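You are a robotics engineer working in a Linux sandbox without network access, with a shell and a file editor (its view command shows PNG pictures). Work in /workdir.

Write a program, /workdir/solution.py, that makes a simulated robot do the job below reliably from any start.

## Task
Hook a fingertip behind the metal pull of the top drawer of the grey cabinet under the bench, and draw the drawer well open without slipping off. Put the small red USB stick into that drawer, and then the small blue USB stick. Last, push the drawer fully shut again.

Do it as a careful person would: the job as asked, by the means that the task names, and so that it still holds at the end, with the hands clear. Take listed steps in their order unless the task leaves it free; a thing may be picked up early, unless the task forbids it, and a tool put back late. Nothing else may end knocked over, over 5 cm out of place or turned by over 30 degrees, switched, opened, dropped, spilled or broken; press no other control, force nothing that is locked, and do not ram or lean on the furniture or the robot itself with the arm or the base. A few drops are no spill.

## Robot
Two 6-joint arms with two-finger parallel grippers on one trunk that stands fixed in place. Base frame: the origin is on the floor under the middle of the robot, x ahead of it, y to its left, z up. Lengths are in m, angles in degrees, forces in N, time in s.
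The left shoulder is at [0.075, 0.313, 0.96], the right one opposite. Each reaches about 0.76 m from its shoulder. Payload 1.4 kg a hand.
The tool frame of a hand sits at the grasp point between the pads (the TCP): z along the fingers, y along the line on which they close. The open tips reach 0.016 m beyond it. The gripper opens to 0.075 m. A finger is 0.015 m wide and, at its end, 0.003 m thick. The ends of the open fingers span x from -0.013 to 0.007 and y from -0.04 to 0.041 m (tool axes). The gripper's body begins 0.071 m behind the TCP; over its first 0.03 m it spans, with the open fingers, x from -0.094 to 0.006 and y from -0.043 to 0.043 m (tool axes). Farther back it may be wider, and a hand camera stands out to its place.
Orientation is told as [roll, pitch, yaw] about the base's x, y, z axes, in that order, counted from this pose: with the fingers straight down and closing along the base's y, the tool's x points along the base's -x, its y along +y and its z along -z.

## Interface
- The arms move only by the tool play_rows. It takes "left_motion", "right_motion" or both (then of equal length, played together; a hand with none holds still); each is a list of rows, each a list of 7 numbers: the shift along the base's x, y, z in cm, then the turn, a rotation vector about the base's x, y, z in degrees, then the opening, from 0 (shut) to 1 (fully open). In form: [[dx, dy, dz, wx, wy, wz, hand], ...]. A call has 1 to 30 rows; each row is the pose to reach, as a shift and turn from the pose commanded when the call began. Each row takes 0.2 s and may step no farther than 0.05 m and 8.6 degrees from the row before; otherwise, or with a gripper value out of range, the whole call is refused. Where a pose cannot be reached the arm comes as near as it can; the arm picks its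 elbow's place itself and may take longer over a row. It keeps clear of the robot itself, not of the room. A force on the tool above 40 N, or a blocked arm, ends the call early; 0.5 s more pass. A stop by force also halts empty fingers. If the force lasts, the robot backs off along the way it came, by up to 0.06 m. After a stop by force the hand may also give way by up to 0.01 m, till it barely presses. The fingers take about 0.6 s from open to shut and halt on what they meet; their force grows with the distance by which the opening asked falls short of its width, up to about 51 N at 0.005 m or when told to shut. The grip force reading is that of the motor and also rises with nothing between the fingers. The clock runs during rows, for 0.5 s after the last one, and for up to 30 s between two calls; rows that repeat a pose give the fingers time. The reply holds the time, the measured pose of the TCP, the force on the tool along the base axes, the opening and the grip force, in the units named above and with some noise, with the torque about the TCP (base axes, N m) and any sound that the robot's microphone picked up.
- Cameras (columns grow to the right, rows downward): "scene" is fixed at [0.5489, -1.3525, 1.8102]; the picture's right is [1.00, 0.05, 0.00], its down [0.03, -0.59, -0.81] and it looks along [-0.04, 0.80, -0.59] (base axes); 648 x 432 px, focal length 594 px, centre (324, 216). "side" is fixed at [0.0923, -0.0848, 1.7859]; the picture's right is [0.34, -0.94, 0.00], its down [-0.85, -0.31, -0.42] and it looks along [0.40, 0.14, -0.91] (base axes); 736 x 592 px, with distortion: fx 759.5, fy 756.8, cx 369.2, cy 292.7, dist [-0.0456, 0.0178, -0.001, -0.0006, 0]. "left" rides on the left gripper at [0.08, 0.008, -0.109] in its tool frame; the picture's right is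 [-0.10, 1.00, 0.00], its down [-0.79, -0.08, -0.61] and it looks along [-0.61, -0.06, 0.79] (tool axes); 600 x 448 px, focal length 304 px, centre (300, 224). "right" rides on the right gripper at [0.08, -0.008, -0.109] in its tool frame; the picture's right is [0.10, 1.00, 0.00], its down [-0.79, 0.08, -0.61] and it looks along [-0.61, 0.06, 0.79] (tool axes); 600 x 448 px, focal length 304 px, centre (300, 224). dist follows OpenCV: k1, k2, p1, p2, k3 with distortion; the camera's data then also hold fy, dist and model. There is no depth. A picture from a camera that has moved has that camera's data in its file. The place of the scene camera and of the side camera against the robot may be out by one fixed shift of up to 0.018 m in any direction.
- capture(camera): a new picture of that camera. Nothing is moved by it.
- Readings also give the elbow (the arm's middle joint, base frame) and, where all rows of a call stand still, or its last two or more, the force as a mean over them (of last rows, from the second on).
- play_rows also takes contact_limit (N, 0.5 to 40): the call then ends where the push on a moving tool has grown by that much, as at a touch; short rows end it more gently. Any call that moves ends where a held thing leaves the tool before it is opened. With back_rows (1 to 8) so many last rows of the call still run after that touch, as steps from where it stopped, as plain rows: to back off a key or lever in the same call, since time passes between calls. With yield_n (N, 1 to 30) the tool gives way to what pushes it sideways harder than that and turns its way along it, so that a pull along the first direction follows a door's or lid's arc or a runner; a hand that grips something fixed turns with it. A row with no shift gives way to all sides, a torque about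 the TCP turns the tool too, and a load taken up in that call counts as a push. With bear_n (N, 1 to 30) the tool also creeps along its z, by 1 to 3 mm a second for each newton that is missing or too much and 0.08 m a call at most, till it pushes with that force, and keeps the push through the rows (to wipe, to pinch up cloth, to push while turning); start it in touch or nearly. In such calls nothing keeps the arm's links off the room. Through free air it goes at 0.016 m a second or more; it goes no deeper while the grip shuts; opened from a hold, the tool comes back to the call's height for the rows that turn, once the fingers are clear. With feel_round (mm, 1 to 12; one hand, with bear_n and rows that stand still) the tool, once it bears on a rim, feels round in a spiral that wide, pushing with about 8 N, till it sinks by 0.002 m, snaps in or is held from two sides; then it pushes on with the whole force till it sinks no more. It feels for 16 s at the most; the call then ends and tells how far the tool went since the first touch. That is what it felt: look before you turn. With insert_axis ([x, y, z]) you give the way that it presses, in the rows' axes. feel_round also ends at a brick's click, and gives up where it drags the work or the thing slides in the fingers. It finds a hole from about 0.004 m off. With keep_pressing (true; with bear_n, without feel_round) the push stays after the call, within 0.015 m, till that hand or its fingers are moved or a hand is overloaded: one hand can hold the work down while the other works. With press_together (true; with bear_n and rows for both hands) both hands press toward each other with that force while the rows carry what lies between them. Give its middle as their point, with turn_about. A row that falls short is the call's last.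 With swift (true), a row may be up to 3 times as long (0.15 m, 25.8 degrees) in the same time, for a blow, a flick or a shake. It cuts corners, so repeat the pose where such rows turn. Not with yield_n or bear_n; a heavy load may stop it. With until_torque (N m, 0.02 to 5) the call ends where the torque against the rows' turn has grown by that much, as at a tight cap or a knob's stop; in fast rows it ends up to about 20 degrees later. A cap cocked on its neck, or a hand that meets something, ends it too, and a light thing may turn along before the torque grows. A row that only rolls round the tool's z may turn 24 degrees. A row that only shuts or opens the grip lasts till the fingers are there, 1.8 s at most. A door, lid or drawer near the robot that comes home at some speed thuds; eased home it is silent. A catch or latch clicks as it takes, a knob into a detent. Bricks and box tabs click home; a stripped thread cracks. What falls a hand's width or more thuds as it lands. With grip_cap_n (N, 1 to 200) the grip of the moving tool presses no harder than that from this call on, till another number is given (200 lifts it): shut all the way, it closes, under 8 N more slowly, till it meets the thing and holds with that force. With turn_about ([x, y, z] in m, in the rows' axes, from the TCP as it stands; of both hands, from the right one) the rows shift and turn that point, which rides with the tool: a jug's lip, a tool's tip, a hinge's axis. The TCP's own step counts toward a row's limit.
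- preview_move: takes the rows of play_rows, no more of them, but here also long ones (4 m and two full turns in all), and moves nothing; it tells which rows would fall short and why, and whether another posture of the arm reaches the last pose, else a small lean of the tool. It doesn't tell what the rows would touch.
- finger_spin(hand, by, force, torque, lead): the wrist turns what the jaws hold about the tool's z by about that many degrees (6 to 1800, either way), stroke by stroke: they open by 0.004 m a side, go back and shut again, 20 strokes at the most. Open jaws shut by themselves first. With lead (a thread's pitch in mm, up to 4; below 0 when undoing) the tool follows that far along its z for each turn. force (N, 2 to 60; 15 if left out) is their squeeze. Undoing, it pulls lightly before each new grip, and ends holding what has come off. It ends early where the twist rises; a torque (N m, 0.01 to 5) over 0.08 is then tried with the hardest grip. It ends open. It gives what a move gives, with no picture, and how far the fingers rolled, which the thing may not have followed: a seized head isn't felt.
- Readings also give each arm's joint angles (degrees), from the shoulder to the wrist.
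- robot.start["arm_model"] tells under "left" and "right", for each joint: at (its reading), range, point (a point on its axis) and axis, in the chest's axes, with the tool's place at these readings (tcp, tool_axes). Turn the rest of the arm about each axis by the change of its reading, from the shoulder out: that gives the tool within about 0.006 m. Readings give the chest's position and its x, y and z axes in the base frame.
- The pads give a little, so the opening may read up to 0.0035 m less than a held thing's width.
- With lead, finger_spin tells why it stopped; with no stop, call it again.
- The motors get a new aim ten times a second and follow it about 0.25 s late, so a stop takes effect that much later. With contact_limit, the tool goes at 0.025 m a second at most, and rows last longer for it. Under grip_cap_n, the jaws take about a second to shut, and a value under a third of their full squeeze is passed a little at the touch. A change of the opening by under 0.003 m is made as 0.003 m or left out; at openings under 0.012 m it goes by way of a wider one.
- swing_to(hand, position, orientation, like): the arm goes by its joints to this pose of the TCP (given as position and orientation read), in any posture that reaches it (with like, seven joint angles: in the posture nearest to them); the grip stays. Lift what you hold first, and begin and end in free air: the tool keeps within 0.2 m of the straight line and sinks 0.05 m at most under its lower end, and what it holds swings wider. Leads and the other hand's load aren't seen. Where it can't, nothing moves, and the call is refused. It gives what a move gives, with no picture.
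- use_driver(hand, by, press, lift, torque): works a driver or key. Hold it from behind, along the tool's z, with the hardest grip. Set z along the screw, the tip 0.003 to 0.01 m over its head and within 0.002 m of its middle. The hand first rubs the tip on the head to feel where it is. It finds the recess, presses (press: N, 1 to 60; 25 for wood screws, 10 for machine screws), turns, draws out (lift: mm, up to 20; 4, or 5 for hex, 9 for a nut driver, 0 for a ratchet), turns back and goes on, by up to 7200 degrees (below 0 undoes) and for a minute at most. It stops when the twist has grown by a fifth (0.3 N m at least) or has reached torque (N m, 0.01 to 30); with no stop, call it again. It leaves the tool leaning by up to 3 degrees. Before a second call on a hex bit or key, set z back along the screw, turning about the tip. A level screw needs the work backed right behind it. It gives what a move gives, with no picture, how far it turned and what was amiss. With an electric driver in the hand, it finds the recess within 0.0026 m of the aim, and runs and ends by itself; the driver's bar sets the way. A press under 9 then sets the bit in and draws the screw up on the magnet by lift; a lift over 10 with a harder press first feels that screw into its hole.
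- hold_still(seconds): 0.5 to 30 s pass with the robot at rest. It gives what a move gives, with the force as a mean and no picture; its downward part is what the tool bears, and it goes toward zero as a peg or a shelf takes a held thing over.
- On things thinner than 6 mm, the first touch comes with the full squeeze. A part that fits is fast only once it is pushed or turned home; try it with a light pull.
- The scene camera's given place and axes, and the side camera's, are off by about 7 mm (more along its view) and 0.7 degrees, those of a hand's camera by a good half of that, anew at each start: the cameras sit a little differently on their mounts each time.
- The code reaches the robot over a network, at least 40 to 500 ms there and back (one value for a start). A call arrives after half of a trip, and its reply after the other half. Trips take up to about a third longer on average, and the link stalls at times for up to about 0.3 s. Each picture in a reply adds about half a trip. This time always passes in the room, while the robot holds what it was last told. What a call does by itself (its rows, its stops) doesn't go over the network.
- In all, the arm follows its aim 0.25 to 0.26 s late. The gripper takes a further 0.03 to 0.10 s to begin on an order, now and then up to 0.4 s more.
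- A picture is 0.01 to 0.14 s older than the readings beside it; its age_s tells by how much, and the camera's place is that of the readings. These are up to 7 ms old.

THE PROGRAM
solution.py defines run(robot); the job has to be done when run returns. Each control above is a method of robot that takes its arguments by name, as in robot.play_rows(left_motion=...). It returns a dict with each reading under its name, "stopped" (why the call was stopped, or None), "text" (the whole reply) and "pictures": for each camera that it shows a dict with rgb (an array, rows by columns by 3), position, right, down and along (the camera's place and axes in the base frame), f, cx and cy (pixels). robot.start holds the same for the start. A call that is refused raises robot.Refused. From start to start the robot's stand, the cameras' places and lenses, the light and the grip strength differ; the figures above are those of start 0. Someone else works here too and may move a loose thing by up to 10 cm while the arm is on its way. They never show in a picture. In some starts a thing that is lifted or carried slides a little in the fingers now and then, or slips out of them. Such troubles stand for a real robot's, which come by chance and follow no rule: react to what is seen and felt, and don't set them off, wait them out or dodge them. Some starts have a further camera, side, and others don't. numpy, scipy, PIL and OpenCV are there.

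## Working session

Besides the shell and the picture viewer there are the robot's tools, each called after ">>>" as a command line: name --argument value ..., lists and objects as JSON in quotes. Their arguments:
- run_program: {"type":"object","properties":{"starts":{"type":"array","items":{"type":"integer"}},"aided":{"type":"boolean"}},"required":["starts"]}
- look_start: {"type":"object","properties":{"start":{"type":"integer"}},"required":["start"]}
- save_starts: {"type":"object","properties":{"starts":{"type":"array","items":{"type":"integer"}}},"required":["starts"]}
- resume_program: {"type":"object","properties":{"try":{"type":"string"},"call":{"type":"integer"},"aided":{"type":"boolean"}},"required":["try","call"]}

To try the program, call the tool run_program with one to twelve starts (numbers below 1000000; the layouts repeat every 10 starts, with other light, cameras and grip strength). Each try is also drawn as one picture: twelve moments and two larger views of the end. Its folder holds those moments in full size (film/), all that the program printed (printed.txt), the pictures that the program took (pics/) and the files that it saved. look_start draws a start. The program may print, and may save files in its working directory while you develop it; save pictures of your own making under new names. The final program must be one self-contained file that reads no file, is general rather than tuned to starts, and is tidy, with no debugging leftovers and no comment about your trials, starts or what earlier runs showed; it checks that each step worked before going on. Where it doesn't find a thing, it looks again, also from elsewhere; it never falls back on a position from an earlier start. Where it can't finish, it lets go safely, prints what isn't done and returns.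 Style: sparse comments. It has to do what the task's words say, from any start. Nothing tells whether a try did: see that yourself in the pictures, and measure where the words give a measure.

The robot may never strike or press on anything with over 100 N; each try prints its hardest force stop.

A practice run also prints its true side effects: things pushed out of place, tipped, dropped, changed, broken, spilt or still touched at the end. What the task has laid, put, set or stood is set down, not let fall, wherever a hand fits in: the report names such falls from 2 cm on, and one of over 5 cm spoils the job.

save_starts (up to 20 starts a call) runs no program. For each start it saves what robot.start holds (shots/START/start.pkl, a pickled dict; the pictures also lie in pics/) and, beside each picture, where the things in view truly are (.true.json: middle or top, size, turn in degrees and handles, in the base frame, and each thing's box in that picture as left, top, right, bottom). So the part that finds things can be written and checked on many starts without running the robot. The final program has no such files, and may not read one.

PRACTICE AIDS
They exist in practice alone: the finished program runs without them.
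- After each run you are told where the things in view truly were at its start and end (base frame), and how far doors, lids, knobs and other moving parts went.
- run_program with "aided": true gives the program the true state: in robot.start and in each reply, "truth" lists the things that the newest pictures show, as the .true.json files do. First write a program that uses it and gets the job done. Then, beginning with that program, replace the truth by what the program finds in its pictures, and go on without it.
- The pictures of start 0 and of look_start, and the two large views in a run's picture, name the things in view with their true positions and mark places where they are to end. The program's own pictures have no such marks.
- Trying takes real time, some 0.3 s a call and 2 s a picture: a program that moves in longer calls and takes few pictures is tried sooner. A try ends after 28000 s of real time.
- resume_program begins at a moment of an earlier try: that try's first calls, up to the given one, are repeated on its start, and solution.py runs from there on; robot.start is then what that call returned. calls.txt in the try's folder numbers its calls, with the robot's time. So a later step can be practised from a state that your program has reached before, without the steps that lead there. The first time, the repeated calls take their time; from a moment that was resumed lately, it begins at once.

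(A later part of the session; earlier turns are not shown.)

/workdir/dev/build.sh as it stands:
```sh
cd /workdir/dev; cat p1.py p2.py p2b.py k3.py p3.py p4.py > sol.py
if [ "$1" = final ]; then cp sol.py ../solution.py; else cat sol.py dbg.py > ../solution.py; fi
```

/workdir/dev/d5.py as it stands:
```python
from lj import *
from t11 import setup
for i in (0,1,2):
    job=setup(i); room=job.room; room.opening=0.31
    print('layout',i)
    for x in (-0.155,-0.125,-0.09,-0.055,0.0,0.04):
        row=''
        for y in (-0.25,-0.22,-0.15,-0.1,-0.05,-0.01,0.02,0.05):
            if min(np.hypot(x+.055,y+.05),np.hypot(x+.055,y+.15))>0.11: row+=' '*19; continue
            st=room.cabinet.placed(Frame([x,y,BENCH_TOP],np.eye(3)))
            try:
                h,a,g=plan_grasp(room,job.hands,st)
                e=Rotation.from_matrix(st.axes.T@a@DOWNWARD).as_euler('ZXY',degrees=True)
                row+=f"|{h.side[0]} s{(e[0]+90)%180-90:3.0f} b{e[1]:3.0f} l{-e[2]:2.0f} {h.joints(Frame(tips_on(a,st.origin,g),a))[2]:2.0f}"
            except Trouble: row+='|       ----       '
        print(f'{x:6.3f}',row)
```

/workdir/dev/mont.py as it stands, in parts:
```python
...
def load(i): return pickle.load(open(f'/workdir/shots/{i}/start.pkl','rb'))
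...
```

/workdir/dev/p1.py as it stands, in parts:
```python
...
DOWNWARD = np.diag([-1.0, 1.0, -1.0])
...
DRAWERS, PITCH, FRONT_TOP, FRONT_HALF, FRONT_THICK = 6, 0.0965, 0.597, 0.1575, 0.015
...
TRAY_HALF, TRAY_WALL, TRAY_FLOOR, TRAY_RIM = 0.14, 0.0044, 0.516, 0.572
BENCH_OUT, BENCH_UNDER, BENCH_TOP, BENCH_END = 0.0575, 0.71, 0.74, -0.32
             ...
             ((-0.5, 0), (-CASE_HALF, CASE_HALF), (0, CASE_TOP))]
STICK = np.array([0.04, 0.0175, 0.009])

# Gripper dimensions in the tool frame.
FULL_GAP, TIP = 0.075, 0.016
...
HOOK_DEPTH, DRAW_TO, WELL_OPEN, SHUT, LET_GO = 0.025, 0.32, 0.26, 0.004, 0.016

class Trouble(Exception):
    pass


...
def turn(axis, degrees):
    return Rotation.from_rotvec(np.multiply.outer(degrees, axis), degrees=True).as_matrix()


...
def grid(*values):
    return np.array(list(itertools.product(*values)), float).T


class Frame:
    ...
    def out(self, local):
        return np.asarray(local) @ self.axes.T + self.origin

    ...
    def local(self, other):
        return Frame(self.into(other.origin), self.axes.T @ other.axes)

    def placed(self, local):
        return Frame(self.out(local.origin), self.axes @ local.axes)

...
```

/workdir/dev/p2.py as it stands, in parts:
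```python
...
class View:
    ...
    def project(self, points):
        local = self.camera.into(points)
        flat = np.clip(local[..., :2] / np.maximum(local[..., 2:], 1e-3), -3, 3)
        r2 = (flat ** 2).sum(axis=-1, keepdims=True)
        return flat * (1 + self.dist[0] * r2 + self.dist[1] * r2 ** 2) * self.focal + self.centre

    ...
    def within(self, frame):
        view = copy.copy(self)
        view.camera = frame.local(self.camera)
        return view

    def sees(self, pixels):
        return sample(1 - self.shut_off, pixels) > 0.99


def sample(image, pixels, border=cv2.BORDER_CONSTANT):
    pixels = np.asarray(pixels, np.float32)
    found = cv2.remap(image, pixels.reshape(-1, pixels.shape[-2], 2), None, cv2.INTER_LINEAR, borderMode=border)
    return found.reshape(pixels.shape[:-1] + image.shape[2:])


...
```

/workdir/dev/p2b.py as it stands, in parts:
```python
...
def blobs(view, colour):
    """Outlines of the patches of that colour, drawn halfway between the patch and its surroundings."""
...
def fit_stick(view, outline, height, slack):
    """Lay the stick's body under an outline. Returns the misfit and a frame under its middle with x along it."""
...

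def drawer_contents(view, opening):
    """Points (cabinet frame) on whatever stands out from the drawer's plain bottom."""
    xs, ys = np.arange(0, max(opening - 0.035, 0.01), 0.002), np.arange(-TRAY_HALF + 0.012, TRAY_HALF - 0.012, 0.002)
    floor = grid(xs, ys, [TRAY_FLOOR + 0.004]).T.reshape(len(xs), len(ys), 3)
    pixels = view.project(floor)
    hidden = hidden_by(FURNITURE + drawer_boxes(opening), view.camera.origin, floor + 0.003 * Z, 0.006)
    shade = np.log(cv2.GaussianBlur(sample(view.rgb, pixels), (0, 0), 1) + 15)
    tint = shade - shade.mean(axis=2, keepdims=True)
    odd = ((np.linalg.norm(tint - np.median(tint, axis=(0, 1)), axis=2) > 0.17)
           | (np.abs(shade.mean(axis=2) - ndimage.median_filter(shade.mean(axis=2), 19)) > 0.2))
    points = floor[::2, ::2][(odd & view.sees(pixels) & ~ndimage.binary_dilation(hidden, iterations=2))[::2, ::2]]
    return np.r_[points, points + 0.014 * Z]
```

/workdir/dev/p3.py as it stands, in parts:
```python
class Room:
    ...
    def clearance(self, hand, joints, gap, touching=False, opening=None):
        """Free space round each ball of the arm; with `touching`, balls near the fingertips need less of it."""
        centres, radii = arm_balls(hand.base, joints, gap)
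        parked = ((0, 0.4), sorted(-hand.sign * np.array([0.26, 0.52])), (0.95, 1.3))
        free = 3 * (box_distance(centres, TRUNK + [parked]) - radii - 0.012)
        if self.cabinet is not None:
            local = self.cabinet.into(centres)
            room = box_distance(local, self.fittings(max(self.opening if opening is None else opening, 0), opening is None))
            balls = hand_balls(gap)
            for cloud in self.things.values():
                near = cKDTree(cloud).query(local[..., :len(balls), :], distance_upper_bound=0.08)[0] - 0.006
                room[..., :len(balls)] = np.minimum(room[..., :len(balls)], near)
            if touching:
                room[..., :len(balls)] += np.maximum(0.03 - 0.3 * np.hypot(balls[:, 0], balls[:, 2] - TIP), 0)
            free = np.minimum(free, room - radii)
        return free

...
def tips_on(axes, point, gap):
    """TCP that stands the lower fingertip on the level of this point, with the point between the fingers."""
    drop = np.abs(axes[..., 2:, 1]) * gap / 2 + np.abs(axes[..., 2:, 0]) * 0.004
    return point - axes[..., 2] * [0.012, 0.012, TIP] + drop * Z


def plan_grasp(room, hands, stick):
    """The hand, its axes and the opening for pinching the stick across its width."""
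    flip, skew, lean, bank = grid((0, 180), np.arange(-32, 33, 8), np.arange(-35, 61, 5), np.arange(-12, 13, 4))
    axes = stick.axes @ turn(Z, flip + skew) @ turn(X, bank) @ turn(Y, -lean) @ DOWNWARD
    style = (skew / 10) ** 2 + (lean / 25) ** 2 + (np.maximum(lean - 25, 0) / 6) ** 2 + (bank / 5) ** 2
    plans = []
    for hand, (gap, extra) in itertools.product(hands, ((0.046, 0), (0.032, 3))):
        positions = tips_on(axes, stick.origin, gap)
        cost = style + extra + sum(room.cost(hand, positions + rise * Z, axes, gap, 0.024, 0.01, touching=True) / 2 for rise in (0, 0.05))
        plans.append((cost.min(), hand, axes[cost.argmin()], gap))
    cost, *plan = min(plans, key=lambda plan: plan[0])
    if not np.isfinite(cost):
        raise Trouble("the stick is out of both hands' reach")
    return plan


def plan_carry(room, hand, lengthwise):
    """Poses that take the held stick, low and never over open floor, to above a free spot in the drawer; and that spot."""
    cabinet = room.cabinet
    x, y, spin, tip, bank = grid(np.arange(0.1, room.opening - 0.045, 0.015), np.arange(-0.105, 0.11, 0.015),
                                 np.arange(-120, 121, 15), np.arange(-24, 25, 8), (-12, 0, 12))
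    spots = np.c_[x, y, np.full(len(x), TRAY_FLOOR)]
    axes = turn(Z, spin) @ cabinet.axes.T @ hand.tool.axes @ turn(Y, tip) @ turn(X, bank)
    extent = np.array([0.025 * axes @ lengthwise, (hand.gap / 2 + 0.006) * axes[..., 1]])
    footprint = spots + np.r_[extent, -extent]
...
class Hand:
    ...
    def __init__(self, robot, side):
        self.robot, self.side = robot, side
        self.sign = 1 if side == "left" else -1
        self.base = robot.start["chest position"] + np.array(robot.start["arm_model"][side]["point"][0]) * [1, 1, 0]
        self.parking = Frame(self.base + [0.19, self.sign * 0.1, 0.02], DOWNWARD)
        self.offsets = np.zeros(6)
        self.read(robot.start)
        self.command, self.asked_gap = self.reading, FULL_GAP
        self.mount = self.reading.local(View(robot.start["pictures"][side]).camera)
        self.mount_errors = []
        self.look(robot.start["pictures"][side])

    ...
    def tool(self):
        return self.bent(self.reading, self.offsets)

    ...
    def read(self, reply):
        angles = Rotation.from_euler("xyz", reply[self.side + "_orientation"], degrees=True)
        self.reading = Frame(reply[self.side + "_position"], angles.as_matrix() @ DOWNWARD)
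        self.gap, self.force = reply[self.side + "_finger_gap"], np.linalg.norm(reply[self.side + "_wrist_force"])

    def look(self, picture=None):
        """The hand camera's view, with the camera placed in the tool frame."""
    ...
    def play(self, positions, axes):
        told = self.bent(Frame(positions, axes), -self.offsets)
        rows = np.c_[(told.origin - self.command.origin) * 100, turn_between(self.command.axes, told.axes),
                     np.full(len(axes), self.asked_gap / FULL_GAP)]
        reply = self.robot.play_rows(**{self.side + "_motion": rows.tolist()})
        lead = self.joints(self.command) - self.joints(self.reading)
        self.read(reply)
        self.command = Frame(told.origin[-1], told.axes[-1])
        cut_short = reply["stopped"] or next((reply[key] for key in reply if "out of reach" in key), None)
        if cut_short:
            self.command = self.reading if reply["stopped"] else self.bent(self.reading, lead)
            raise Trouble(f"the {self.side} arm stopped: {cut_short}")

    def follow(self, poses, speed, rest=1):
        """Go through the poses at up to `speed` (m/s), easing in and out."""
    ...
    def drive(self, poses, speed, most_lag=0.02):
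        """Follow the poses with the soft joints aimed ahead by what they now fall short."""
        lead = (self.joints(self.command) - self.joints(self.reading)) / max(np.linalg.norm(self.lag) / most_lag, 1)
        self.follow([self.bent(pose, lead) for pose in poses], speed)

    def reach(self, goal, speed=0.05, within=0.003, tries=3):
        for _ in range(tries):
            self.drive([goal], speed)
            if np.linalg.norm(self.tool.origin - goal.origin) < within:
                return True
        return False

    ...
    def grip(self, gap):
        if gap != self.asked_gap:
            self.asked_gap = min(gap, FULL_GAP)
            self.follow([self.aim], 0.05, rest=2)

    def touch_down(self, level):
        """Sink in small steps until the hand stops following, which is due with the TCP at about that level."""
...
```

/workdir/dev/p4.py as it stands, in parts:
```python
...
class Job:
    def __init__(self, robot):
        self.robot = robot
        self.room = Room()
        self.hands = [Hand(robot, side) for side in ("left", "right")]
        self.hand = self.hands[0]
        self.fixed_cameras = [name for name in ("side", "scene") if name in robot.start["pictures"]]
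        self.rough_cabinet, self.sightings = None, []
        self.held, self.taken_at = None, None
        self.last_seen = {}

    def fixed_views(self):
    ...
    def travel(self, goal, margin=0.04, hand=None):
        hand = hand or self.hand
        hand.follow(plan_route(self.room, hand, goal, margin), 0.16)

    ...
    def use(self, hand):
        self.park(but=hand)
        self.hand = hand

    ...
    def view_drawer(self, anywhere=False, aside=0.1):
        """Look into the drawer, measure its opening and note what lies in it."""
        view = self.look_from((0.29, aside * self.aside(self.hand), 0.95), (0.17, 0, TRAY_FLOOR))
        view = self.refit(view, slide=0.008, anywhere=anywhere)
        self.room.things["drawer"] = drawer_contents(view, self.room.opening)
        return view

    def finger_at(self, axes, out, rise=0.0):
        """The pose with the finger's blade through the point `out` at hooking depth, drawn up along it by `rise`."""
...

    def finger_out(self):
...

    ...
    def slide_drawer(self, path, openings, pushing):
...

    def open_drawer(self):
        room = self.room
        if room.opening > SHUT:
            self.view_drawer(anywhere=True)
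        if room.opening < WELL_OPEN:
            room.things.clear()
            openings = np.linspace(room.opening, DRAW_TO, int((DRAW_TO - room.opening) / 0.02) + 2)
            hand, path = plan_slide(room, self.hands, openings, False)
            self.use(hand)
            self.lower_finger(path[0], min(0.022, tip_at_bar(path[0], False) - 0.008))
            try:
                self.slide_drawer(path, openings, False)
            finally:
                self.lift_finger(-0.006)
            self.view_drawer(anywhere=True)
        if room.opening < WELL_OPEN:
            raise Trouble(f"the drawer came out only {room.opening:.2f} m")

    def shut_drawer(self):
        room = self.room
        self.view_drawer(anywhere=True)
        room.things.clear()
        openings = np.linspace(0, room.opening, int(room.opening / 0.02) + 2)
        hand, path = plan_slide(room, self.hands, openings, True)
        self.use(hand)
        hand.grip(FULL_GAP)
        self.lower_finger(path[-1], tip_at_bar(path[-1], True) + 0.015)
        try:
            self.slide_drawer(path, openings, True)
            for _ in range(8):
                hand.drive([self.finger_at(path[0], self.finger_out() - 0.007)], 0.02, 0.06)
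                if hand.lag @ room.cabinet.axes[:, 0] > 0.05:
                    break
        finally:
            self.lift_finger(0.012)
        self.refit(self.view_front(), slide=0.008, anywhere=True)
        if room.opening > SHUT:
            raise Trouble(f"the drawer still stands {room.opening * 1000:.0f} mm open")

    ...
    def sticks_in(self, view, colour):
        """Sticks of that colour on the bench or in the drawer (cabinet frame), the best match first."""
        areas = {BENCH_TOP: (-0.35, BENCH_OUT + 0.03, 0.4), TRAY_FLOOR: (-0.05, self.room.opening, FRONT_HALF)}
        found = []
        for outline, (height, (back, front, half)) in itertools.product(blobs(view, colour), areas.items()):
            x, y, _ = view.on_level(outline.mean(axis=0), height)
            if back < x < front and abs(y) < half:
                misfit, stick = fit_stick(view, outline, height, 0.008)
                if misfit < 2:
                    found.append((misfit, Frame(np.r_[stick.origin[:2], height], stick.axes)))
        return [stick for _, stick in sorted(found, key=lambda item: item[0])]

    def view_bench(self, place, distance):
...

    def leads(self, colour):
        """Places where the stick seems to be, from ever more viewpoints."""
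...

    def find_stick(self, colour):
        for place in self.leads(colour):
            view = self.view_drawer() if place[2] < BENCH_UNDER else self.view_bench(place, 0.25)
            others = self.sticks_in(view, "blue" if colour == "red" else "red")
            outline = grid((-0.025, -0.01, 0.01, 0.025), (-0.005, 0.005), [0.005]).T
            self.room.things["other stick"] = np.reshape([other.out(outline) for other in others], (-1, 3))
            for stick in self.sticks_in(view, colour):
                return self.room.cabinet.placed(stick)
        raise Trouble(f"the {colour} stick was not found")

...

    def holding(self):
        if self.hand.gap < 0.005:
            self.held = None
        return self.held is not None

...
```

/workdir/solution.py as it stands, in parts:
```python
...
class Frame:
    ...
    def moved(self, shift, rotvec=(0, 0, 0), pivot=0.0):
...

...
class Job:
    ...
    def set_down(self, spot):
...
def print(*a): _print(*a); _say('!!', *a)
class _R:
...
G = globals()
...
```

View /workdir/view/d6.png

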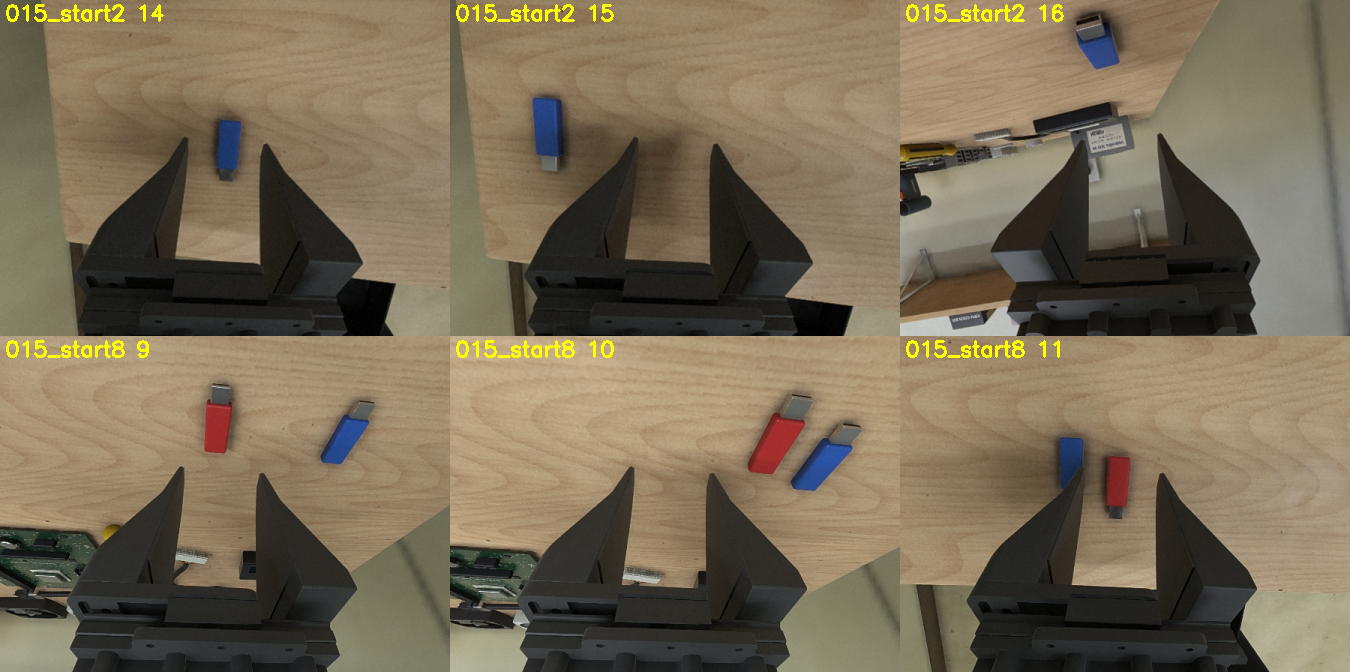

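```bash
cd /workdir/dev && mkdir -p v2 && cp p1.py p2.py p2b.py k3.py p3.py p4.py v2/ && python - <<'E'
s=open('p1.py').read()
s=s.replace('''STICK = np.array([0.04, 0.0175, 0.009])
''','''STICK, PLUG = np.array([0.04, 0.0175, 0.009]), 0.013
''')
open('p1.py','w').write(s)

s=open('p2b.py').read()
s=s.replace('''def drawer_contents''','''def plug_forward(view, stick):
    """The stick's frame with x toward its greyer end, where the metal plug is."""
    def saturation(frame):
        pixels = view.project(frame.out(grid((0.025, 0.029), (-0.002, 0.002), [0.007]).T))
        rgb = sample(view.rgb, pixels).mean(axis=0) + 1
        return np.ptp(rgb) / rgb.max() if view.sees(pixels).all() else 0.3

    return min(stick, Frame(stick.origin, stick.axes @ turn(Z, 180)), key=saturation)


def drawer_contents''')
open('p2b.py','w').write(s)

s=open('p3.py').read()
s=s.replace('''            for cloud in self.things.values():
                near = cKDTree(cloud).query(local[..., :len(balls), :], distance_upper_bound=0.08)[0] - 0.006
                room[..., :len(balls)] = np.minimum(room[..., :len(balls)], near)
            if touching:
                room[..., :len(balls)] += np.maximum(0.03 - 0.3 * np.hypot(balls[:, 0], balls[:, 2] - TIP), 0)
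''','''            leeway = touching * np.maximum(0.03 - 0.3 * np.hypot(balls[:, 0], balls[:, 2] - TIP), 0)
            room[..., :len(balls)] += leeway
            for cloud in self.things.values():
                near = cKDTree(cloud).query(local[..., :len(balls), :], distance_upper_bound=0.08)[0] - 0.006
                room[..., :len(balls)] = np.minimum(room[..., :len(balls)], near + np.minimum(leeway, 0.013))
''')
a=s.index('def plan_grasp'); b=s.index('def plan_carry')
s=s[:a]+'''def plan_grasp(room, hands, stick):
    """The hand, its axes, its opening and the point on the stick for a pinch across it, or else from end to end."""
    flip, skew, lean, bank = grid((0, 180), np.arange(-24, 25, 8), np.arange(-35, 61, 5), np.arange(-12, 13, 4))
    style = (skew / 10) ** 2 + (lean / 25) ** 2 + (np.maximum(lean - 25, 0) / 6) ** 2 + (bank / 5) ** 2
    pinches = [(0, 0.046, 0 * X, 0), (0, 0.036, 0.003 * Y, 3), (0, 0.036, -0.003 * Y, 3), (0, 0.024, 0 * X, 12),
               (90, FULL_GAP, PLUG / 2 * X, 8 + (skew / 6) ** 2 + (bank / 2) ** 2)]
    plans = []
    for hand, (heading, gap, point, extra) in itertools.product(hands, pinches):
        axes = stick.axes @ turn(Z, heading + flip + skew) @ turn(X, bank) @ turn(Y, -lean) @ DOWNWARD
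        positions = tips_on(axes, stick.out(point), gap)
        cost = style + extra
        for rise in (0, 0.05):
            cost += room.cost(hand, positions + rise * Z, axes, gap, 0.024, 0.01, touching=True) / 2
        plans.append((cost.min(), hand, axes[cost.argmin()], gap, point))
    cost, *plan = min(plans, key=lambda plan: plan[0])
    if not np.isfinite(cost):
        raise Trouble("neither hand can get at the stick")
    return plan


'''+s[b:]
s=s.replace('''        self.read(reply)
        self.command = Frame(told''','''        self.read(reply)
        self.clicked |= "click" in str(reply.get("heard"))
        self.command = Frame(told''')
s=s.replace('''        self.mount_errors = []
''','''        self.mount_errors, self.clicked = [], False
''')
open('p3.py','w').write(s)

s=open('p4.py').read()
s=s.replace('''        self.last_seen = {}
''','''        self.lifted, self.last_seen = set(), {}
''')
s=s.replace('''        try:
            self.slide_drawer(path, openings, True)
            for _ in range(8):
                hand.drive([self.finger_at(path[0], self.finger_out() - 0.007)], 0.02, 0.06)
                if hand.lag @ room.cabinet.axes[:, 0] > 0.05:
                    break
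''','''        hand.clicked = False
        try:
            self.slide_drawer(path, openings, True)
            for _ in range(8):
                before = self.finger_out()
                hand.drive([self.finger_at(path[0], before - 0.007)], 0.02, 0.06)
                home = hand.clicked and before - self.finger_out() < 0.002
                if hand.force > 24 or hand.lag @ room.cabinet.axes[:, 0] > (0.03 if home else 0.05):
                    break
''')
s=s.replace('''        if room.opening > SHUT:
            raise Trouble(f"the drawer still''','''        if room.opening > SHUT * (2 if hand.clicked else 1):
            raise Trouble(f"the drawer still''')
s=s.replace('''        areas = {BENCH_TOP: (-0.35, BENCH_OUT + 0.03, 0.4), TRAY_FLOOR: (-0.05, self.room.opening, FRONT_HALF)}
''','''        areas = {BENCH_TOP: (-0.35, BENCH_OUT + 0.01, 0.4)}
        if colour in self.lifted:
            areas[TRAY_FLOOR] = (-0.05, self.room.opening, FRONT_HALF)
''')
a=s.index('    def find_stick'); b=s.index('    def holding')
s=s[:a]+'''    def note_neighbour(self, view, colour):
        outline = grid(np.arange(-0.016, 0.03, 0.005), (-0.005, 0.005), [0.005]).T
        for other in self.sticks_in(view, "blue" if colour == "red" else "red")[:1]:
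            self.room.things["other stick"] = plug_forward(view, other).out(outline)

    def find_stick(self, colour):
        for place in self.leads(colour):
            view = self.view_drawer() if place[2] < BENCH_UNDER else self.view_bench(place, 0.25)
            for stick in self.sticks_in(view, colour):
                self.room.things.pop("other stick", None)
                self.note_neighbour(view, colour)
                return self.room.cabinet.placed(plug_forward(view, stick))
        raise Trouble(f"the {colour} stick was not found")

    def sight(self, colour, stick):
        """The stick as the working hand's camera sees it now, and whether it lies as before."""
        view = self.hand.look()
        view.camera = self.hand.tool.placed(view.camera)
        self.note_neighbour(view.within(self.room.cabinet), colour)
        fits = [fit_stick(view, outline, stick.origin[2], 0.004) for outline in blobs(view, colour)]
        misfit, seen = min(fits, key=lambda fit: fit[0], default=(np.inf, None))
        still = misfit < 4 and np.linalg.norm(seen.origin - stick.origin) < 0.015
        if misfit < 2:
            along, across, _ = seen.axes[:, 0] @ stick.axes
            return Frame(seen.origin, seen.axes @ turn(Z, 180 * (along < 0))), still and abs(across) < 0.15
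        if still:
            return stick, True
        raise Trouble(f"the {colour} stick is no longer in view")

    def pick(self, colour, stick):
        level = stick.origin[2]
        for _ in range(4):
            stick = Frame(np.r_[stick.origin[:2], level], stick.axes)
            hand, axes, gap, point = plan_grasp(self.room, self.hands, stick)

            def over(rise):
                return Frame(tips_on(axes, stick.out(point + rise * Z), gap), axes)

            self.use(hand)
            hand.grip(gap)
            self.travel(over(0.05), 0.035)
            stick, still = self.sight(colour, stick)
            if still:
                hand.reach(over(0.022))
                stick, still = self.sight(colour, stick)
            if still:
                break
        else:
            raise Trouble(f"the {colour} stick does not lie still")
        try:
            hand.reach(over(0.01), within=0.004, tries=2)
            hand.touch_down(over(0).origin[2])
            along, across, above = (hand.tool.origin - over(0).origin) @ stick.axes
            if abs(along) > 0.012 or abs(across) > 0.011 or above > 0.007:
                raise Trouble(f"the fingers did not settle round the {colour} stick")
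            hand.grip(0.0)
            if hand.gap < 0.005:
                hand.grip(gap)
                raise Trouble(f"the fingers missed the {colour} stick")
            self.held, self.taken_at = hand.tool.axes.T @ stick.axes[:, 0], hand.tool
            self.lifted.add(colour)
        finally:
            hand.follow([over(0.045)], 0.05)

'''+s[b:]
open('p4.py','w').write(s)
E
sh build.sh; sed -i 's/h,a,g=plan_grasp/h,a,g,pt=plan_grasp/; s/{h.side\[0\]} s{(e\[0\]+90)%180-90:3.0f}/{h.side[0]}{"E" if g>.06 else " "}s{(e[0]+45)%90-45:3.0f}/' d5.py; time python d5.py
```

```text
layout 0
-0.155                                       |l s -8 b -4 l30 36                   |l s-16 b-12 l45 30|       ----                                             
-0.125                    |l s  0 b  0 l20 50|l s  0 b -4 l30 44|l s -8 b -8 l35 40|l s-16 b-12 l40 32|l s-24 b-12 l45 18|       ----                          
-0.090 |l s  0 b  0 l 5 48|l s  0 b  0 l10 46|l s  0 b -4 l25 48|l s -8 b -4 l30 35|l s -8 b-12 l35 31|l s-24 b-12 l40 22|lEs  8 b 12 l45 14|       ----       
-0.055 |l s  0 b  0 l-0 53|l s  0 b  0 l 5 51|l s  0 b  0 l20 44|l s  8 b  4 l-25 42|l s -8 b -8 l35 33|l s-16 b-12 l40 31|l s-24 b-12 l45 24|l s-16 b-12 l60  5
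 0.000                    |l s  0 b  0 l-0 61|l s  0 b  0 l10 46|l s  8 b  4 l-10 45|l s  0 b  4 l-30 35|l s  0 b 12 l-35 26|l s -8 b 12 l-35 18                   
 0.040                                       |l s  0 b  0 l 5 51|l s  0 b  0 l-10 50|l s  0 b  4 l-25 38|l s -8 b  8 l-35 39                                      
layout 1
-0.155                                       |l s  0 b -4 l25 46                   |l s -8 b-12 l35 35|l s-16 b-12 l40 24                                      
-0.125                    |l s  0 b  0 l10 49|l s  0 b  0 l25 50|l s  0 b -4 l30 44|l s -8 b -8 l35 40|l s-16 b -8 l40 31|l s-16 b-12 l45 29                   
-0.090 |l s  0 b  0 l-0 55|l s  0 b  0 l 5 55|l s  0 b  0 l15 46|l s  0 b -4 l25 48|l s -8 b -4 l30 35|l s-16 b -8 l35 34|l s-16 b-12 l40 33|l s-24 b-12 l45 27
-0.055 |l s  0 b  0 l-0 67|l s  0 b  0 l-0 59|l s  0 b  0 l10 51|l s  0 b  0 l20 44|l s  8 b  4 l-25 42|l s -8 b -8 l30 31|l s  0 b 12 l-25 27|l s-24 b-12 l40 29
 0.000                    |l s  0 b  0 l-0 76|l s  0 b  0 l-0 54|l s  0 b  0 l10 46|l s  8 b  4 l-10 45|l s  0 b  4 l-30 42|l s -0 b  8 l-35 32                   
 0.040                                       |l s  0 b  0 l-0 65|l s  0 b  0 l 5 51|l s  0 b  0 l-10 50|l s  0 b  4 l-20 42                                      
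layout 2
-0.155                                       |r s 16 b  8 l40 33                   |r s  0 b  4 l25 43|r s  0 b  0 l20 45                                      
-0.125                    |r s 24 b 12 l45 14|r s 16 b  8 l35 33|r s -8 b -4 l-25 38|r s  0 b  0 l25 45|r s  0 b  0 l15 48|r s  0 b  0 l10 52                   
-0.090 |       ----       |r s 24 b 12 l45 30|r s  0 b -8 l-25 36|r s -8 b -4 l-20 43|r s  0 b  0 l20 48|r s  0 b  0 l10 52|r s  0 b  0 l-0 48|r s  0 b  0 l-0 59
-0.055 |rEs -8 b  0 l45 16|rEs -8 b  0 l40 26|r s  0 b -8 l-25 42|r s -8 b -4 l-10 45|r s  0 b  0 l10 45|r s  0 b  0 l-0 49|r s  0 b  0 l-0 60|r s  0 b  0 l-0 69
 0.000                    |r s  8 b-12 l-35 26|r s  0 b -4 l-25 39|r s  0 b  0 l-10 51|r s  0 b  0 l-0 48|r s  0 b  0 l-0 64|r s  0 b  0 l-0 74                   
 0.040                                       |r s  8 b  0 l-20 42|r s  0 b  0 l-0 50|r s  0 b  0 l-0 58|r s  0 b  0 l-0 72                                      
real	0m6.314s
user	0m6.044s
sys	0m0.135s
```

```bash
cd /workdir/dev && python - <<'E'
s=open('p3.py').read()
a=s.index('def plan_grasp'); b=s.index('def plan_carry')
s=s[:a]+'''def plan_grasp(room, hands, stick):
    """The hand, its axes, its opening and its shift sideways for pinching the stick across its width."""
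    flip, skew, lean, bank = grid((0, 180), np.arange(-40, 41, 8), np.arange(-35, 61, 5), np.arange(-20, 21, 4))
    axes = stick.axes @ turn(Z, flip + skew) @ turn(X, bank) @ turn(Y, -lean) @ DOWNWARD
    style = (skew / 10) ** 2 + (lean / 25) ** 2 + (np.maximum(lean - 25, 0) / 6) ** 2 + (bank / 5) ** 2 + (bank / 11) ** 4
    plans = []
    for hand, (gap, aside, extra) in itertools.product(hands, PINCHES):
        positions = tips_on(axes, stick.out(aside * Y), gap)
        cost = style + extra
        for rise in (0, 0.04):
            cost += room.cost(hand, positions + rise * Z, axes, gap, 0.024, 0.01, touching=True) / 2
        plans.append((cost.min(), hand, axes[cost.argmin()], gap, aside))
    cost, *plan = min(plans, key=lambda plan: plan[0])
    if not np.isfinite(cost):
        raise Trouble("neither hand can get at the stick")
    return plan


'''+s[b:]
open('p3.py','w').write(s)
s=open('p1.py').read()
s=s.replace('''

class Trouble''','''# Ways to pinch a stick: opening, shift sideways, cost.
PINCHES = [(0.046, 0, 0), (0.036, 0.003, 3), (0.036, -0.003, 3), (0.024, 0, 12)]


class Trouble''',1)
open('p1.py','w').write(s)
s=open('p4.py').read()
s=s.replace("gap, point = plan","gap, aside = plan").replace("stick.out(point + rise * Z)","stick.out((0, aside, rise))")
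open('p4.py','w').write(s)
E
sh build.sh; python d5.py | cut -c1-7,85-170 | head -7;python d5.py | cut -c1-70 | tail -7
```

```text
layout 
-0.155 l s-24 b -8 l45 29|l s-24 b-20 l45 14                                      
-0.125 l s-16 b -8 l40 23|l s-24 b-12 l45 18|       ----                          
-0.090 l s-16 b -8 l35 27|l s-24 b-12 l40 22|l s-24 b-16 l45 16|       ----       
-0.055 |l s -8 b -8 l35 33|l s-24 b -8 l40 28|l s-24 b-12 l45 24|l s-24 b-16 l50 15
 0.000 |l s  0 b  4 l-30 35|l s  0 b 12 l-30 25|l s -8 b 12 l-35 18                   
 0.040 |l s  0 b  4 l-25 38|l s -8 b  8 l-35 39                                      
layout 2
-0.155                                       |r s 16 b  8 l40 33      
-0.125                    |r s 32 b 12 l45 22|r s 16 b  8 l35 33|r s -
-0.090 |r s 32 b 16 l45 15|r s 24 b 12 l45 30|r s  0 b -8 l-25 36|r s 
-0.055 |r s 32 b 12 l45 22|r s 24 b 12 l40 30|r s  0 b -4 l-25 32|r s 
 0.000                    |r s  8 b-12 l-35 26|r s  0 b -4 l-25 39|r s
 0.040                                       |r s  8 b  0 l-20 42|r s 
```

```bash
cd /workdir/dev && cat > inj.py <<'E'


# ======== dev only: injected troubles
_S = {}
_run2 = run
def run(robot):
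    key = str(np.round(robot.start['pictures']['scene']['position'], 3).tolist()); S = SCEN.get(key, {}); _S.update(S); print('scenario', S)
    if 'noside' in S: robot.start['pictures'].pop('side', None)
    if 'blind' in S:
        robot.start['pictures'].pop('side', None)
        def blank(p): p['rgb'] = (100 + np.random.randn(*np.shape(p['rgb'])) * 3).astype(np.uint8)
        blank(robot.start['pictures']['scene']); cap = _R.capture
        def capture(s, camera):
            d = cap(s, camera)
            if camera == 'scene': blank(d['pictures'][camera])
            return d
        _R.capture = capture
    _run2(robot)
_slide = Job.slide_drawer
def slide(job, path, openings, pushing):
    cuts = _S.get('cutpush' if pushing else 'cutpull')
    if cuts:
        n = cuts.pop(0); part = np.s_[-n:] if pushing else np.s_[:n]
        _slide(job, path[part], openings[part], pushing)
        if pushing: raise Trouble('injected')
        job.room.opening = 0.3
    else: _slide(job, path, openings, pushing)
Job.slide_drawer = slide
_carry = plan_carry
def plan_carry(room, hand, held):
    way, spot = _carry(room, hand, held)
    if _S.get('drop'):
        f = _S['drop'].pop(0)
        if f is not None:
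            hand.follow(way[:max(int(f * len(way)), 1)], 0.12); hand.grip(0.03); hand.grip(0.0); raise Trouble('injected drop')
    return way, spot
_stow = Job.stow
def stow(job, colour):
    if 'put' in _S:
        c, x, y, yaw = _S.pop('put'); room = job.room
        goal = room.cabinet.placed(Frame([x, y, BENCH_TOP], turn(Z, yaw))); stick = job.find_stick(c); keep = room.things.pop('other stick', None)
        plan = G['plan_grasp']; h, axes, gap, _ = plan(room, job.hands, goal)
        sx = stick.axes if stick.axes[:, 0] @ room.cabinet.axes[:, 0] > 0 else stick.axes @ turn(Z, 180)
        G['plan_grasp'] = lambda *a: (h, sx @ goal.axes.T @ axes, 0.046, 0)
        try: job.pick(c, stick)
        finally: G['plan_grasp'] = plan
        spot = Frame(tips_on(axes, goal.origin, 0.02), axes); h.follow([spot.moved(0.04 * Z)], 0.05); G['LET_GO'] = 0.006; job.set_down(spot); G['LET_GO'] = 0.016; job.lifted.clear(); print('put')
    _stow(job, colour)
Job.stow = stow
E
cat > mkinj.py <<'E'
import sys,pickle,numpy as np,os
os.system('sh build.sh')
S=eval(sys.argv[1]); out={}
for i,s in S.items(): out[str(np.round(pickle.load(open(f'/workdir/shots/{i}/start.pkl','rb'))['pictures']['scene']['position'],3).tolist())]=s
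open('../solution.py','a').write(open('inj.py').read()+f'SCEN = {out!r}\n')
E
python mkinj.py "{40:dict(noside=1,put=('red',-0.085,0.02,0),cutpull=[3,6]), 41:dict(noside=1,drop=[0,None,0.3,None],cutpush=[8]), 42:dict(blind=1,put=('blue',-0.06,-0.08,0)), 43:dict(blind=1,drop=[1,1]), 44:dict(blind=1,put=('red',-0.07,-0.123,0),cutpull=[10]), 45:dict(noside=1,put=('blue',-0.06,-0.24,0),cutpull=[2,8],cutpush=[15])}"
```

```text
(no output)
```

>>> run_program --starts '[40,41,42,43,44,45]' --aided true

```text
start 40: the program ran to its end; ended at 338 s after 161 calls; force stops 0; side effects: none; picture: runs/017_start40/film.png
truly, at the start (base frame, m): top parts cabinet drawer middle [0.743, 0.177, 0.536], slid to 0.0 (shut 0.0, open 0.375); usb stick middle [0.647, 0.152, 0.744], turned -45.0 degrees; usb stick middle [0.577, 0.223, 0.744], turned -45.0 degrees
truly, at the end (base frame, m): top parts cabinet drawer middle [0.743, 0.177, 0.536], slid to -0.0 (shut 0.0, open 0.375); usb stick middle [0.705, 0.244, 0.52], turned -132.0 degrees; usb stick middle [0.768, 0.175, 0.52], turned -99.0 degrees
truly, parts that move: top parts cabinet drawer slides from 0 (shut) to 375 (open) mm: 0 at the start, 0 to 315.8 on the way, -0 at the end; second parts cabinet drawer slides from 0 (shut) to 375 (open) mm: 0 at the start, 0 to 0 on the way, 0 at the end; third parts cabinet drawer slides from 0 (shut) to 375 (open) mm: 0 at the start, 0 to 0 on the way, 0 at the end; fourth parts cabinet drawer slides from 0 (shut) to 375 (open) mm: 0 at the start, 0 to 0 on the way, 0 at the end; fifth parts cabinet drawer slides from 0 (shut) to 375 (open) mm: 0 at the start, 0 to 0 on the way, 0 at the end
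scenario {'noside': 1, 'put': ('red', -0.085, 0.02, 0), 'cutpull': [3, 6]}
Done: find the cabinet
Trouble: the drawer came out only 0.02 m
Trouble: the drawer came out only 0.12 m
Done: open the top drawer
Trouble: the fingers missed the red stick
Done: put the red stick in
Done: put the blue stick in
sound 154 heard click
Done: shut the drawer

start 41: the program ran to its end; ended at 359 s after 179 calls; force stops 0; side effects: none; picture: runs/017_start41/film.png
truly, at the start (base frame, m): top parts cabinet drawer middle [0.707, 0.213, 0.536], slid to 0.0 (shut 0.0, open 0.375); usb stick middle [0.612, 0.188, 0.744], turned -45.0 degrees; usb stick middle [0.541, 0.259, 0.744], turned -45.0 degrees
truly, at the end (base frame, m): top parts cabinet drawer middle [0.707, 0.213, 0.536], slid to -0.0 (shut 0.0, open 0.375); usb stick middle [0.666, 0.275, 0.52], turned -40.0 degrees; usb stick middle [0.717, 0.227, 0.52], turned 65.0 degrees
truly, parts that move: top parts cabinet drawer slides from 0 (shut) to 375 (open) mm: 0 at the start, 0 to 313.8 on the way, -0 at the end; second parts cabinet drawer slides from 0 (shut) to 375 (open) mm: 0 at the start, 0 to 0 on the way, 0 at the end; third parts cabinet drawer slides from 0 (shut) to 375 (open) mm: 0 at the start, 0 to 0 on the way, 0 at the end; fourth parts cabinet drawer slides from 0 (shut) to 375 (open) mm: 0 at the start, 0 to 0 on the way, 0 at the end; fifth parts cabinet drawer slides from 0 (shut) to 375 (open) mm: 0 at the start, 0 to 0 on the way, 0 at the end
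scenario {'noside': 1, 'drop': [0, None, 0.3, None], 'cutpush': [8]}
Done: find the cabinet
Done: open the top drawer
Trouble: injected drop
Done: put the red stick in
Trouble: injected drop
Done: put the blue stick in
Trouble: injected
sound 173 heard click
Done: shut the drawer

start 42: the program crashed; ended at 5 s after 1 calls; force stops 0; side effects: none; picture: runs/017_start42/film.png
truly, at the start (base frame, m): top parts cabinet drawer middle [0.566, -0.283, 0.536], slid to 0.0 (shut 0.0, open 0.375); usb stick middle [0.541, -0.188, 0.744], turned -135.0 degrees; usb stick middle [0.612, -0.117, 0.744], turned -135.0 degrees; screwdriver middle [0.633, -0.442, 0.751], turned -133.0 degrees; coin cell middle [0.503, -0.532, 0.752], turned -135.0 degrees
truly, at the end (base frame, m): top parts cabinet drawer middle [0.566, -0.283, 0.536], slid to 0.0 (shut 0.0, open 0.375); usb stick middle [0.541, -0.188, 0.744], turned -135.0 degrees; usb stick middle [0.612, -0.117, 0.744], turned -135.0 degrees; screwdriver middle [0.633, -0.442, 0.751], turned -133.0 degrees; coin cell middle [0.503, -0.532, 0.752], turned -135.0 degrees
truly, parts that move: top parts cabinet drawer slides from 0 (shut) to 375 (open) mm: 0 at the start, 0 to 0 on the way, 0 at the end
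 line 203, in _run_module_as_main
  File "<frozen runpy>", line 88, in _run_code
  File "solution.py", line 1244, in run
    _run2(robot)
    ~~~~~^^^^^^^
  File "solution.py", line 1224, in run
    try: _run(_J['r'])
         ~~~~^^^^^^^^^
  File "solution.py", line 1166, in run
    while steps and attempt(robot, *steps[0][1:]):
                    ~~~~~~~^^^^^^^^^^^^^^^^^^^^^^
  File "solution.py", line 1152, in attempt
    step()
    ~~~~^^
  File "solution.py", line 907, in find_cabinet
    for views in self.search_views():
                 ~~~~~~~~~~~~~~~~~^^
  File "solution.py", line 894, in search_views
    self.park()
    ~~~~~~~~~^^
  File "solution.py", line 836, in park
    self.travel(hand.parking, 0.05, hand)
    ~~~~~~~~~~~^^^^^^^^^^^^^^^^^^^^^^^^^^
  File "solution.py", line 831, in travel
    hand.follow(plan_route(self.room, hand, goal, margin), 0.16)
    ~~~~~~~~~~~^^^^^^^^^^^^^^^^^^^^^^^^^^^^^^^^^^^^^^^^^^^^^^^^^
  File "solution.py", line 777, in follow
    self.play(np.stack([np.interp(at, run, c) for c in points.T], axis=1),
    ~~~~~~~~~^^^^^^^^^^^^^^^^^^^^^^^^^^^^^^^^^^^^^^^^^^^^^^^^^^^^^^^^^^^^^
              Slerp(run, Rotation.from_matrix(axes))(at).as_matrix())
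              ^^^^^^^^^^^^^^^^^^^^^^^^^^^^^^^^^^^^^^^^^^^^^^^^^^^^^^^
  File "solution.py", line 1200, in g
    t = time.process_time(); r = f(*a, **k); t = time.process_time() - t; _say(' ', name, show(r, *a), f'[{t:.1f}s]' * (t > 0.5)); return r
                                                                                          ~~~~^^^^^^^
  File "solution.py", line 1210, in _play
    return f"{_J['r'].n} {h.side[0]} {who[0][:6]}/{who[1][:5]} p{_c(h.tool.origin)} lag{_v(h.lag * 1e3)}{(h.joints(h.reading) - h.joints(h.command)).round(1)} F{_v(last[h.side + '_wrist_force'])} g{h.gap * 1e3:.0f}".replace('. ', ' ').replace('  ', ' ').replace('  ', ' ')
                                                                                                                                                                 ~~^^^^^^^^^^^^^^^^^^^^^^^^^^^^^^^
  File "solution.py", line 1205, in _v
    def _v(p): c = _J['job'].room.cabinet; return (p if c is None else np.array(p) @ c.axes).round(0)
                                                  ^^^^^^^^^^^^^^^^^^^^^^^^^^^^^^^^^^^^^^^^^^^^^^^^
AttributeError: 'list' object has no attribute 'round'. Did you mean: 'count'?

start 43: the program crashed; ended at 4 s after 1 calls; force stops 0; side effects: none; picture: runs/017_start43/film.png
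truly, at the start (base frame, m): top parts cabinet drawer middle [0.743, 0.177, 0.536], slid to 0.0 (shut 0.0, open 0.375); usb stick middle [0.647, 0.153, 0.744], turned -45.0 degrees; usb stick middle [0.577, 0.223, 0.744], turned -45.0 degrees
truly, at the end (base frame, m): top parts cabinet drawer middle [0.743, 0.177, 0.536], slid to 0.0 (shut 0.0, open 0.375); usb stick middle [0.647, 0.153, 0.744], turned -45.0 degrees; usb stick middle [0.577, 0.223, 0.744], turned -45.0 degrees
truly, parts that move: top parts cabinet drawer slides from 0 (shut) to 375 (open) mm: 0 at the start, 0 to 0 on the way, 0 at the end
 line 203, in _run_module_as_main
  File "<frozen runpy>", line 88, in _run_code
  File "solution.py", line 1244, in run
    _run2(robot)
    ~~~~~^^^^^^^
  File "solution.py", line 1224, in run
    try: _run(_J['r'])
         ~~~~^^^^^^^^^
  File "solution.py", line 1166, in run
    while steps and attempt(robot, *steps[0][1:]):
                    ~~~~~~~^^^^^^^^^^^^^^^^^^^^^^
  File "solution.py", line 1152, in attempt
    step()
    ~~~~^^
  File "solution.py", line 907, in find_cabinet
    for views in self.search_views():
                 ~~~~~~~~~~~~~~~~~^^
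  File "solution.py", line 894, in search_views
    self.park()
    ~~~~~~~~~^^
  File "solution.py", line 836, in park
    self.travel(hand.parking, 0.05, hand)
    ~~~~~~~~~~~^^^^^^^^^^^^^^^^^^^^^^^^^^
  File "solution.py", line 831, in travel
    hand.follow(plan_route(self.room, hand, goal, margin), 0.16)
    ~~~~~~~~~~~^^^^^^^^^^^^^^^^^^^^^^^^^^^^^^^^^^^^^^^^^^^^^^^^^
  File "solution.py", line 777, in follow
    self.play(np.stack([np.interp(at, run, c) for c in points.T], axis=1),
    ~~~~~~~~~^^^^^^^^^^^^^^^^^^^^^^^^^^^^^^^^^^^^^^^^^^^^^^^^^^^^^^^^^^^^^
              Slerp(run, Rotation.from_matrix(axes))(at).as_matrix())
              ^^^^^^^^^^^^^^^^^^^^^^^^^^^^^^^^^^^^^^^^^^^^^^^^^^^^^^^
  File "solution.py", line 1200, in g
    t = time.process_time(); r = f(*a, **k); t = time.process_time() - t; _say(' ', name, show(r, *a), f'[{t:.1f}s]' * (t > 0.5)); return r
                                                                                          ~~~~^^^^^^^
  File "solution.py", line 1210, in _play
    return f"{_J['r'].n} {h.side[0]} {who[0][:6]}/{who[1][:5]} p{_c(h.tool.origin)} lag{_v(h.lag * 1e3)}{(h.joints(h.reading) - h.joints(h.command)).round(1)} F{_v(last[h.side + '_wrist_force'])} g{h.gap * 1e3:.0f}".replace('. ', ' ').replace('  ', ' ').replace('  ', ' ')
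                                                                                                                                                                 ~~^^^^^^^^^^^^^^^^^^^^^^^^^^^^^^^
  File "solution.py", line 1205, in _v
    def _v(p): c = _J['job'].room.cabinet; return (p if c is None else np.array(p) @ c.axes).round(0)
                                                  ^^^^^^^^^^^^^^^^^^^^^^^^^^^^^^^^^^^^^^^^^^^^^^^^
AttributeError: 'list' object has no attribute 'round'. Did you mean: 'count'?

start 44: the program crashed; ended at 4 s after 1 calls; force stops 0; side effects: none; picture: runs/017_start44/film.png
truly, at the start (base frame, m): top parts cabinet drawer middle [0.707, 0.213, 0.536], slid to 0.0 (shut 0.0, open 0.375); usb stick middle [0.612, 0.188, 0.744], turned -45.0 degrees; usb stick middle [0.541, 0.259, 0.744], turned -45.0 degrees
truly, at the end (base frame, m): top parts cabinet drawer middle [0.707, 0.213, 0.536], slid to 0.0 (shut 0.0, open 0.375); usb stick middle [0.612, 0.188, 0.744], turned -45.0 degrees; usb stick middle [0.541, 0.259, 0.744], turned -45.0 degrees
truly, parts that move: top parts cabinet drawer slides from 0 (shut) to 375 (open) mm: 0 at the start, 0 to 0 on the way, 0 at the end
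 line 203, in _run_module_as_main
  File "<frozen runpy>", line 88, in _run_code
  File "solution.py", line 1244, in run
    _run2(robot)
    ~~~~~^^^^^^^
  File "solution.py", line 1224, in run
    try: _run(_J['r'])
         ~~~~^^^^^^^^^
  File "solution.py", line 1166, in run
    while steps and attempt(robot, *steps[0][1:]):
                    ~~~~~~~^^^^^^^^^^^^^^^^^^^^^^
  File "solution.py", line 1152, in attempt
    step()
    ~~~~^^
  File "solution.py", line 907, in find_cabinet
    for views in self.search_views():
                 ~~~~~~~~~~~~~~~~~^^
  File "solution.py", line 894, in search_views
    self.park()
    ~~~~~~~~~^^
  File "solution.py", line 836, in park
    self.travel(hand.parking, 0.05, hand)
    ~~~~~~~~~~~^^^^^^^^^^^^^^^^^^^^^^^^^^
  File "solution.py", line 831, in travel
    hand.follow(plan_route(self.room, hand, goal, margin), 0.16)
    ~~~~~~~~~~~^^^^^^^^^^^^^^^^^^^^^^^^^^^^^^^^^^^^^^^^^^^^^^^^^
  File "solution.py", line 777, in follow
    self.play(np.stack([np.interp(at, run, c) for c in points.T], axis=1),
    ~~~~~~~~~^^^^^^^^^^^^^^^^^^^^^^^^^^^^^^^^^^^^^^^^^^^^^^^^^^^^^^^^^^^^^
              Slerp(run, Rotation.from_matrix(axes))(at).as_matrix())
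              ^^^^^^^^^^^^^^^^^^^^^^^^^^^^^^^^^^^^^^^^^^^^^^^^^^^^^^^
  File "solution.py", line 1200, in g
    t = time.process_time(); r = f(*a, **k); t = time.process_time() - t; _say(' ', name, show(r, *a), f'[{t:.1f}s]' * (t > 0.5)); return r
                                                                                          ~~~~^^^^^^^
  File "solution.py", line 1210, in _play
    return f"{_J['r'].n} {h.side[0]} {who[0][:6]}/{who[1][:5]} p{_c(h.tool.origin)} lag{_v(h.lag * 1e3)}{(h.joints(h.reading) - h.joints(h.command)).round(1)} F{_v(last[h.side + '_wrist_force'])} g{h.gap * 1e3:.0f}".replace('. ', ' ').replace('  ', ' ').replace('  ', ' ')
                                                                                                                                                                 ~~^^^^^^^^^^^^^^^^^^^^^^^^^^^^^^^
  File "solution.py", line 1205, in _v
    def _v(p): c = _J['job'].room.cabinet; return (p if c is None else np.array(p) @ c.axes).round(0)
                                                  ^^^^^^^^^^^^^^^^^^^^^^^^^^^^^^^^^^^^^^^^^^^^^^^^
AttributeError: 'list' object has no attribute 'round'. Did you mean: 'count'?

start 45: the program ran to its end; ended at 159 s after 65 calls; force stops 0; side effects: none; picture: runs/017_start45/film.png
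truly, at the start (base frame, m): top parts cabinet drawer middle [0.566, -0.283, 0.536], slid to 0.0 (shut 0.0, open 0.375); usb stick middle [0.541, -0.188, 0.744], turned -135.0 degrees; usb stick middle [0.612, -0.117, 0.744], turned -135.0 degrees; coin cell middle [0.503, -0.532, 0.752], turned -135.0 degrees; solid state drive middle [0.258, -0.782, 0.743], turned -130.0 degrees; memory stick middle [0.396, -0.757, 0.742], turned -135.0 degrees; spare motherboard middle [0.559, -0.604, 0.76], turned -135.0 degrees; solid state drive middle [0.203, -0.879, 0.743], turned -141.0 degrees; thumb screw middle [0.42, -0.839, 0.75], turned 155.0 degrees; processor middle [0.59, -0.626, 0.753], turned -135.0 degrees; processor middle [0.481, -0.792, 0.742], turned -123.0 degrees
truly, at the end (base frame, m): top parts cabinet drawer middle [0.467, -0.184, 0.536], slid to 0.14 (shut 0.0, open 0.375); usb stick middle [0.541, -0.188, 0.744], turned -135.0 degrees; usb stick middle [0.612, -0.117, 0.744], turned -135.0 degrees; coin cell middle [0.503, -0.532, 0.752], turned -135.0 degrees; screwdriver middle [0.633, -0.442, 0.751], turned -133.0 degrees
truly, parts that move: top parts cabinet drawer slides from 0 (shut) to 375 (open) mm: 0 at the start, 0 to 140.1 on the way, 140 at the end; second parts cabinet drawer slides from 0 (shut) to 375 (open) mm: 0 at the start, 0 to 0 on the way, 0 at the end; third parts cabinet drawer slides from 0 (shut) to 375 (open) mm: 0 at the start, 0 to 0 on the way, 0 at the end; fourth parts cabinet drawer slides from 0 (shut) to 375 (open) mm: 0 at the start, 0 to 0 on the way, 0 at the end; fifth parts cabinet drawer slides from 0 (shut) to 375 (open) mm: 0 at the start, 0 to 0 on the way, 0 at the end
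scenario {'noside': 1, 'put': ('blue', -0.06, -0.24, 0), 'cutpull': [2, 8], 'cutpush': [15]}
Done: find the cabinet
Trouble: the drawer came out only 0.00 m
Trouble: the drawer came out only 0.14 m
Trouble: the finger did not go down beside the pull
Trouble: the finger did not go down beside the pull
Trouble: the finger did not go down beside the pull
Not done: open the top drawer, put the red stick in, put the blue stick in, shut the drawer
```

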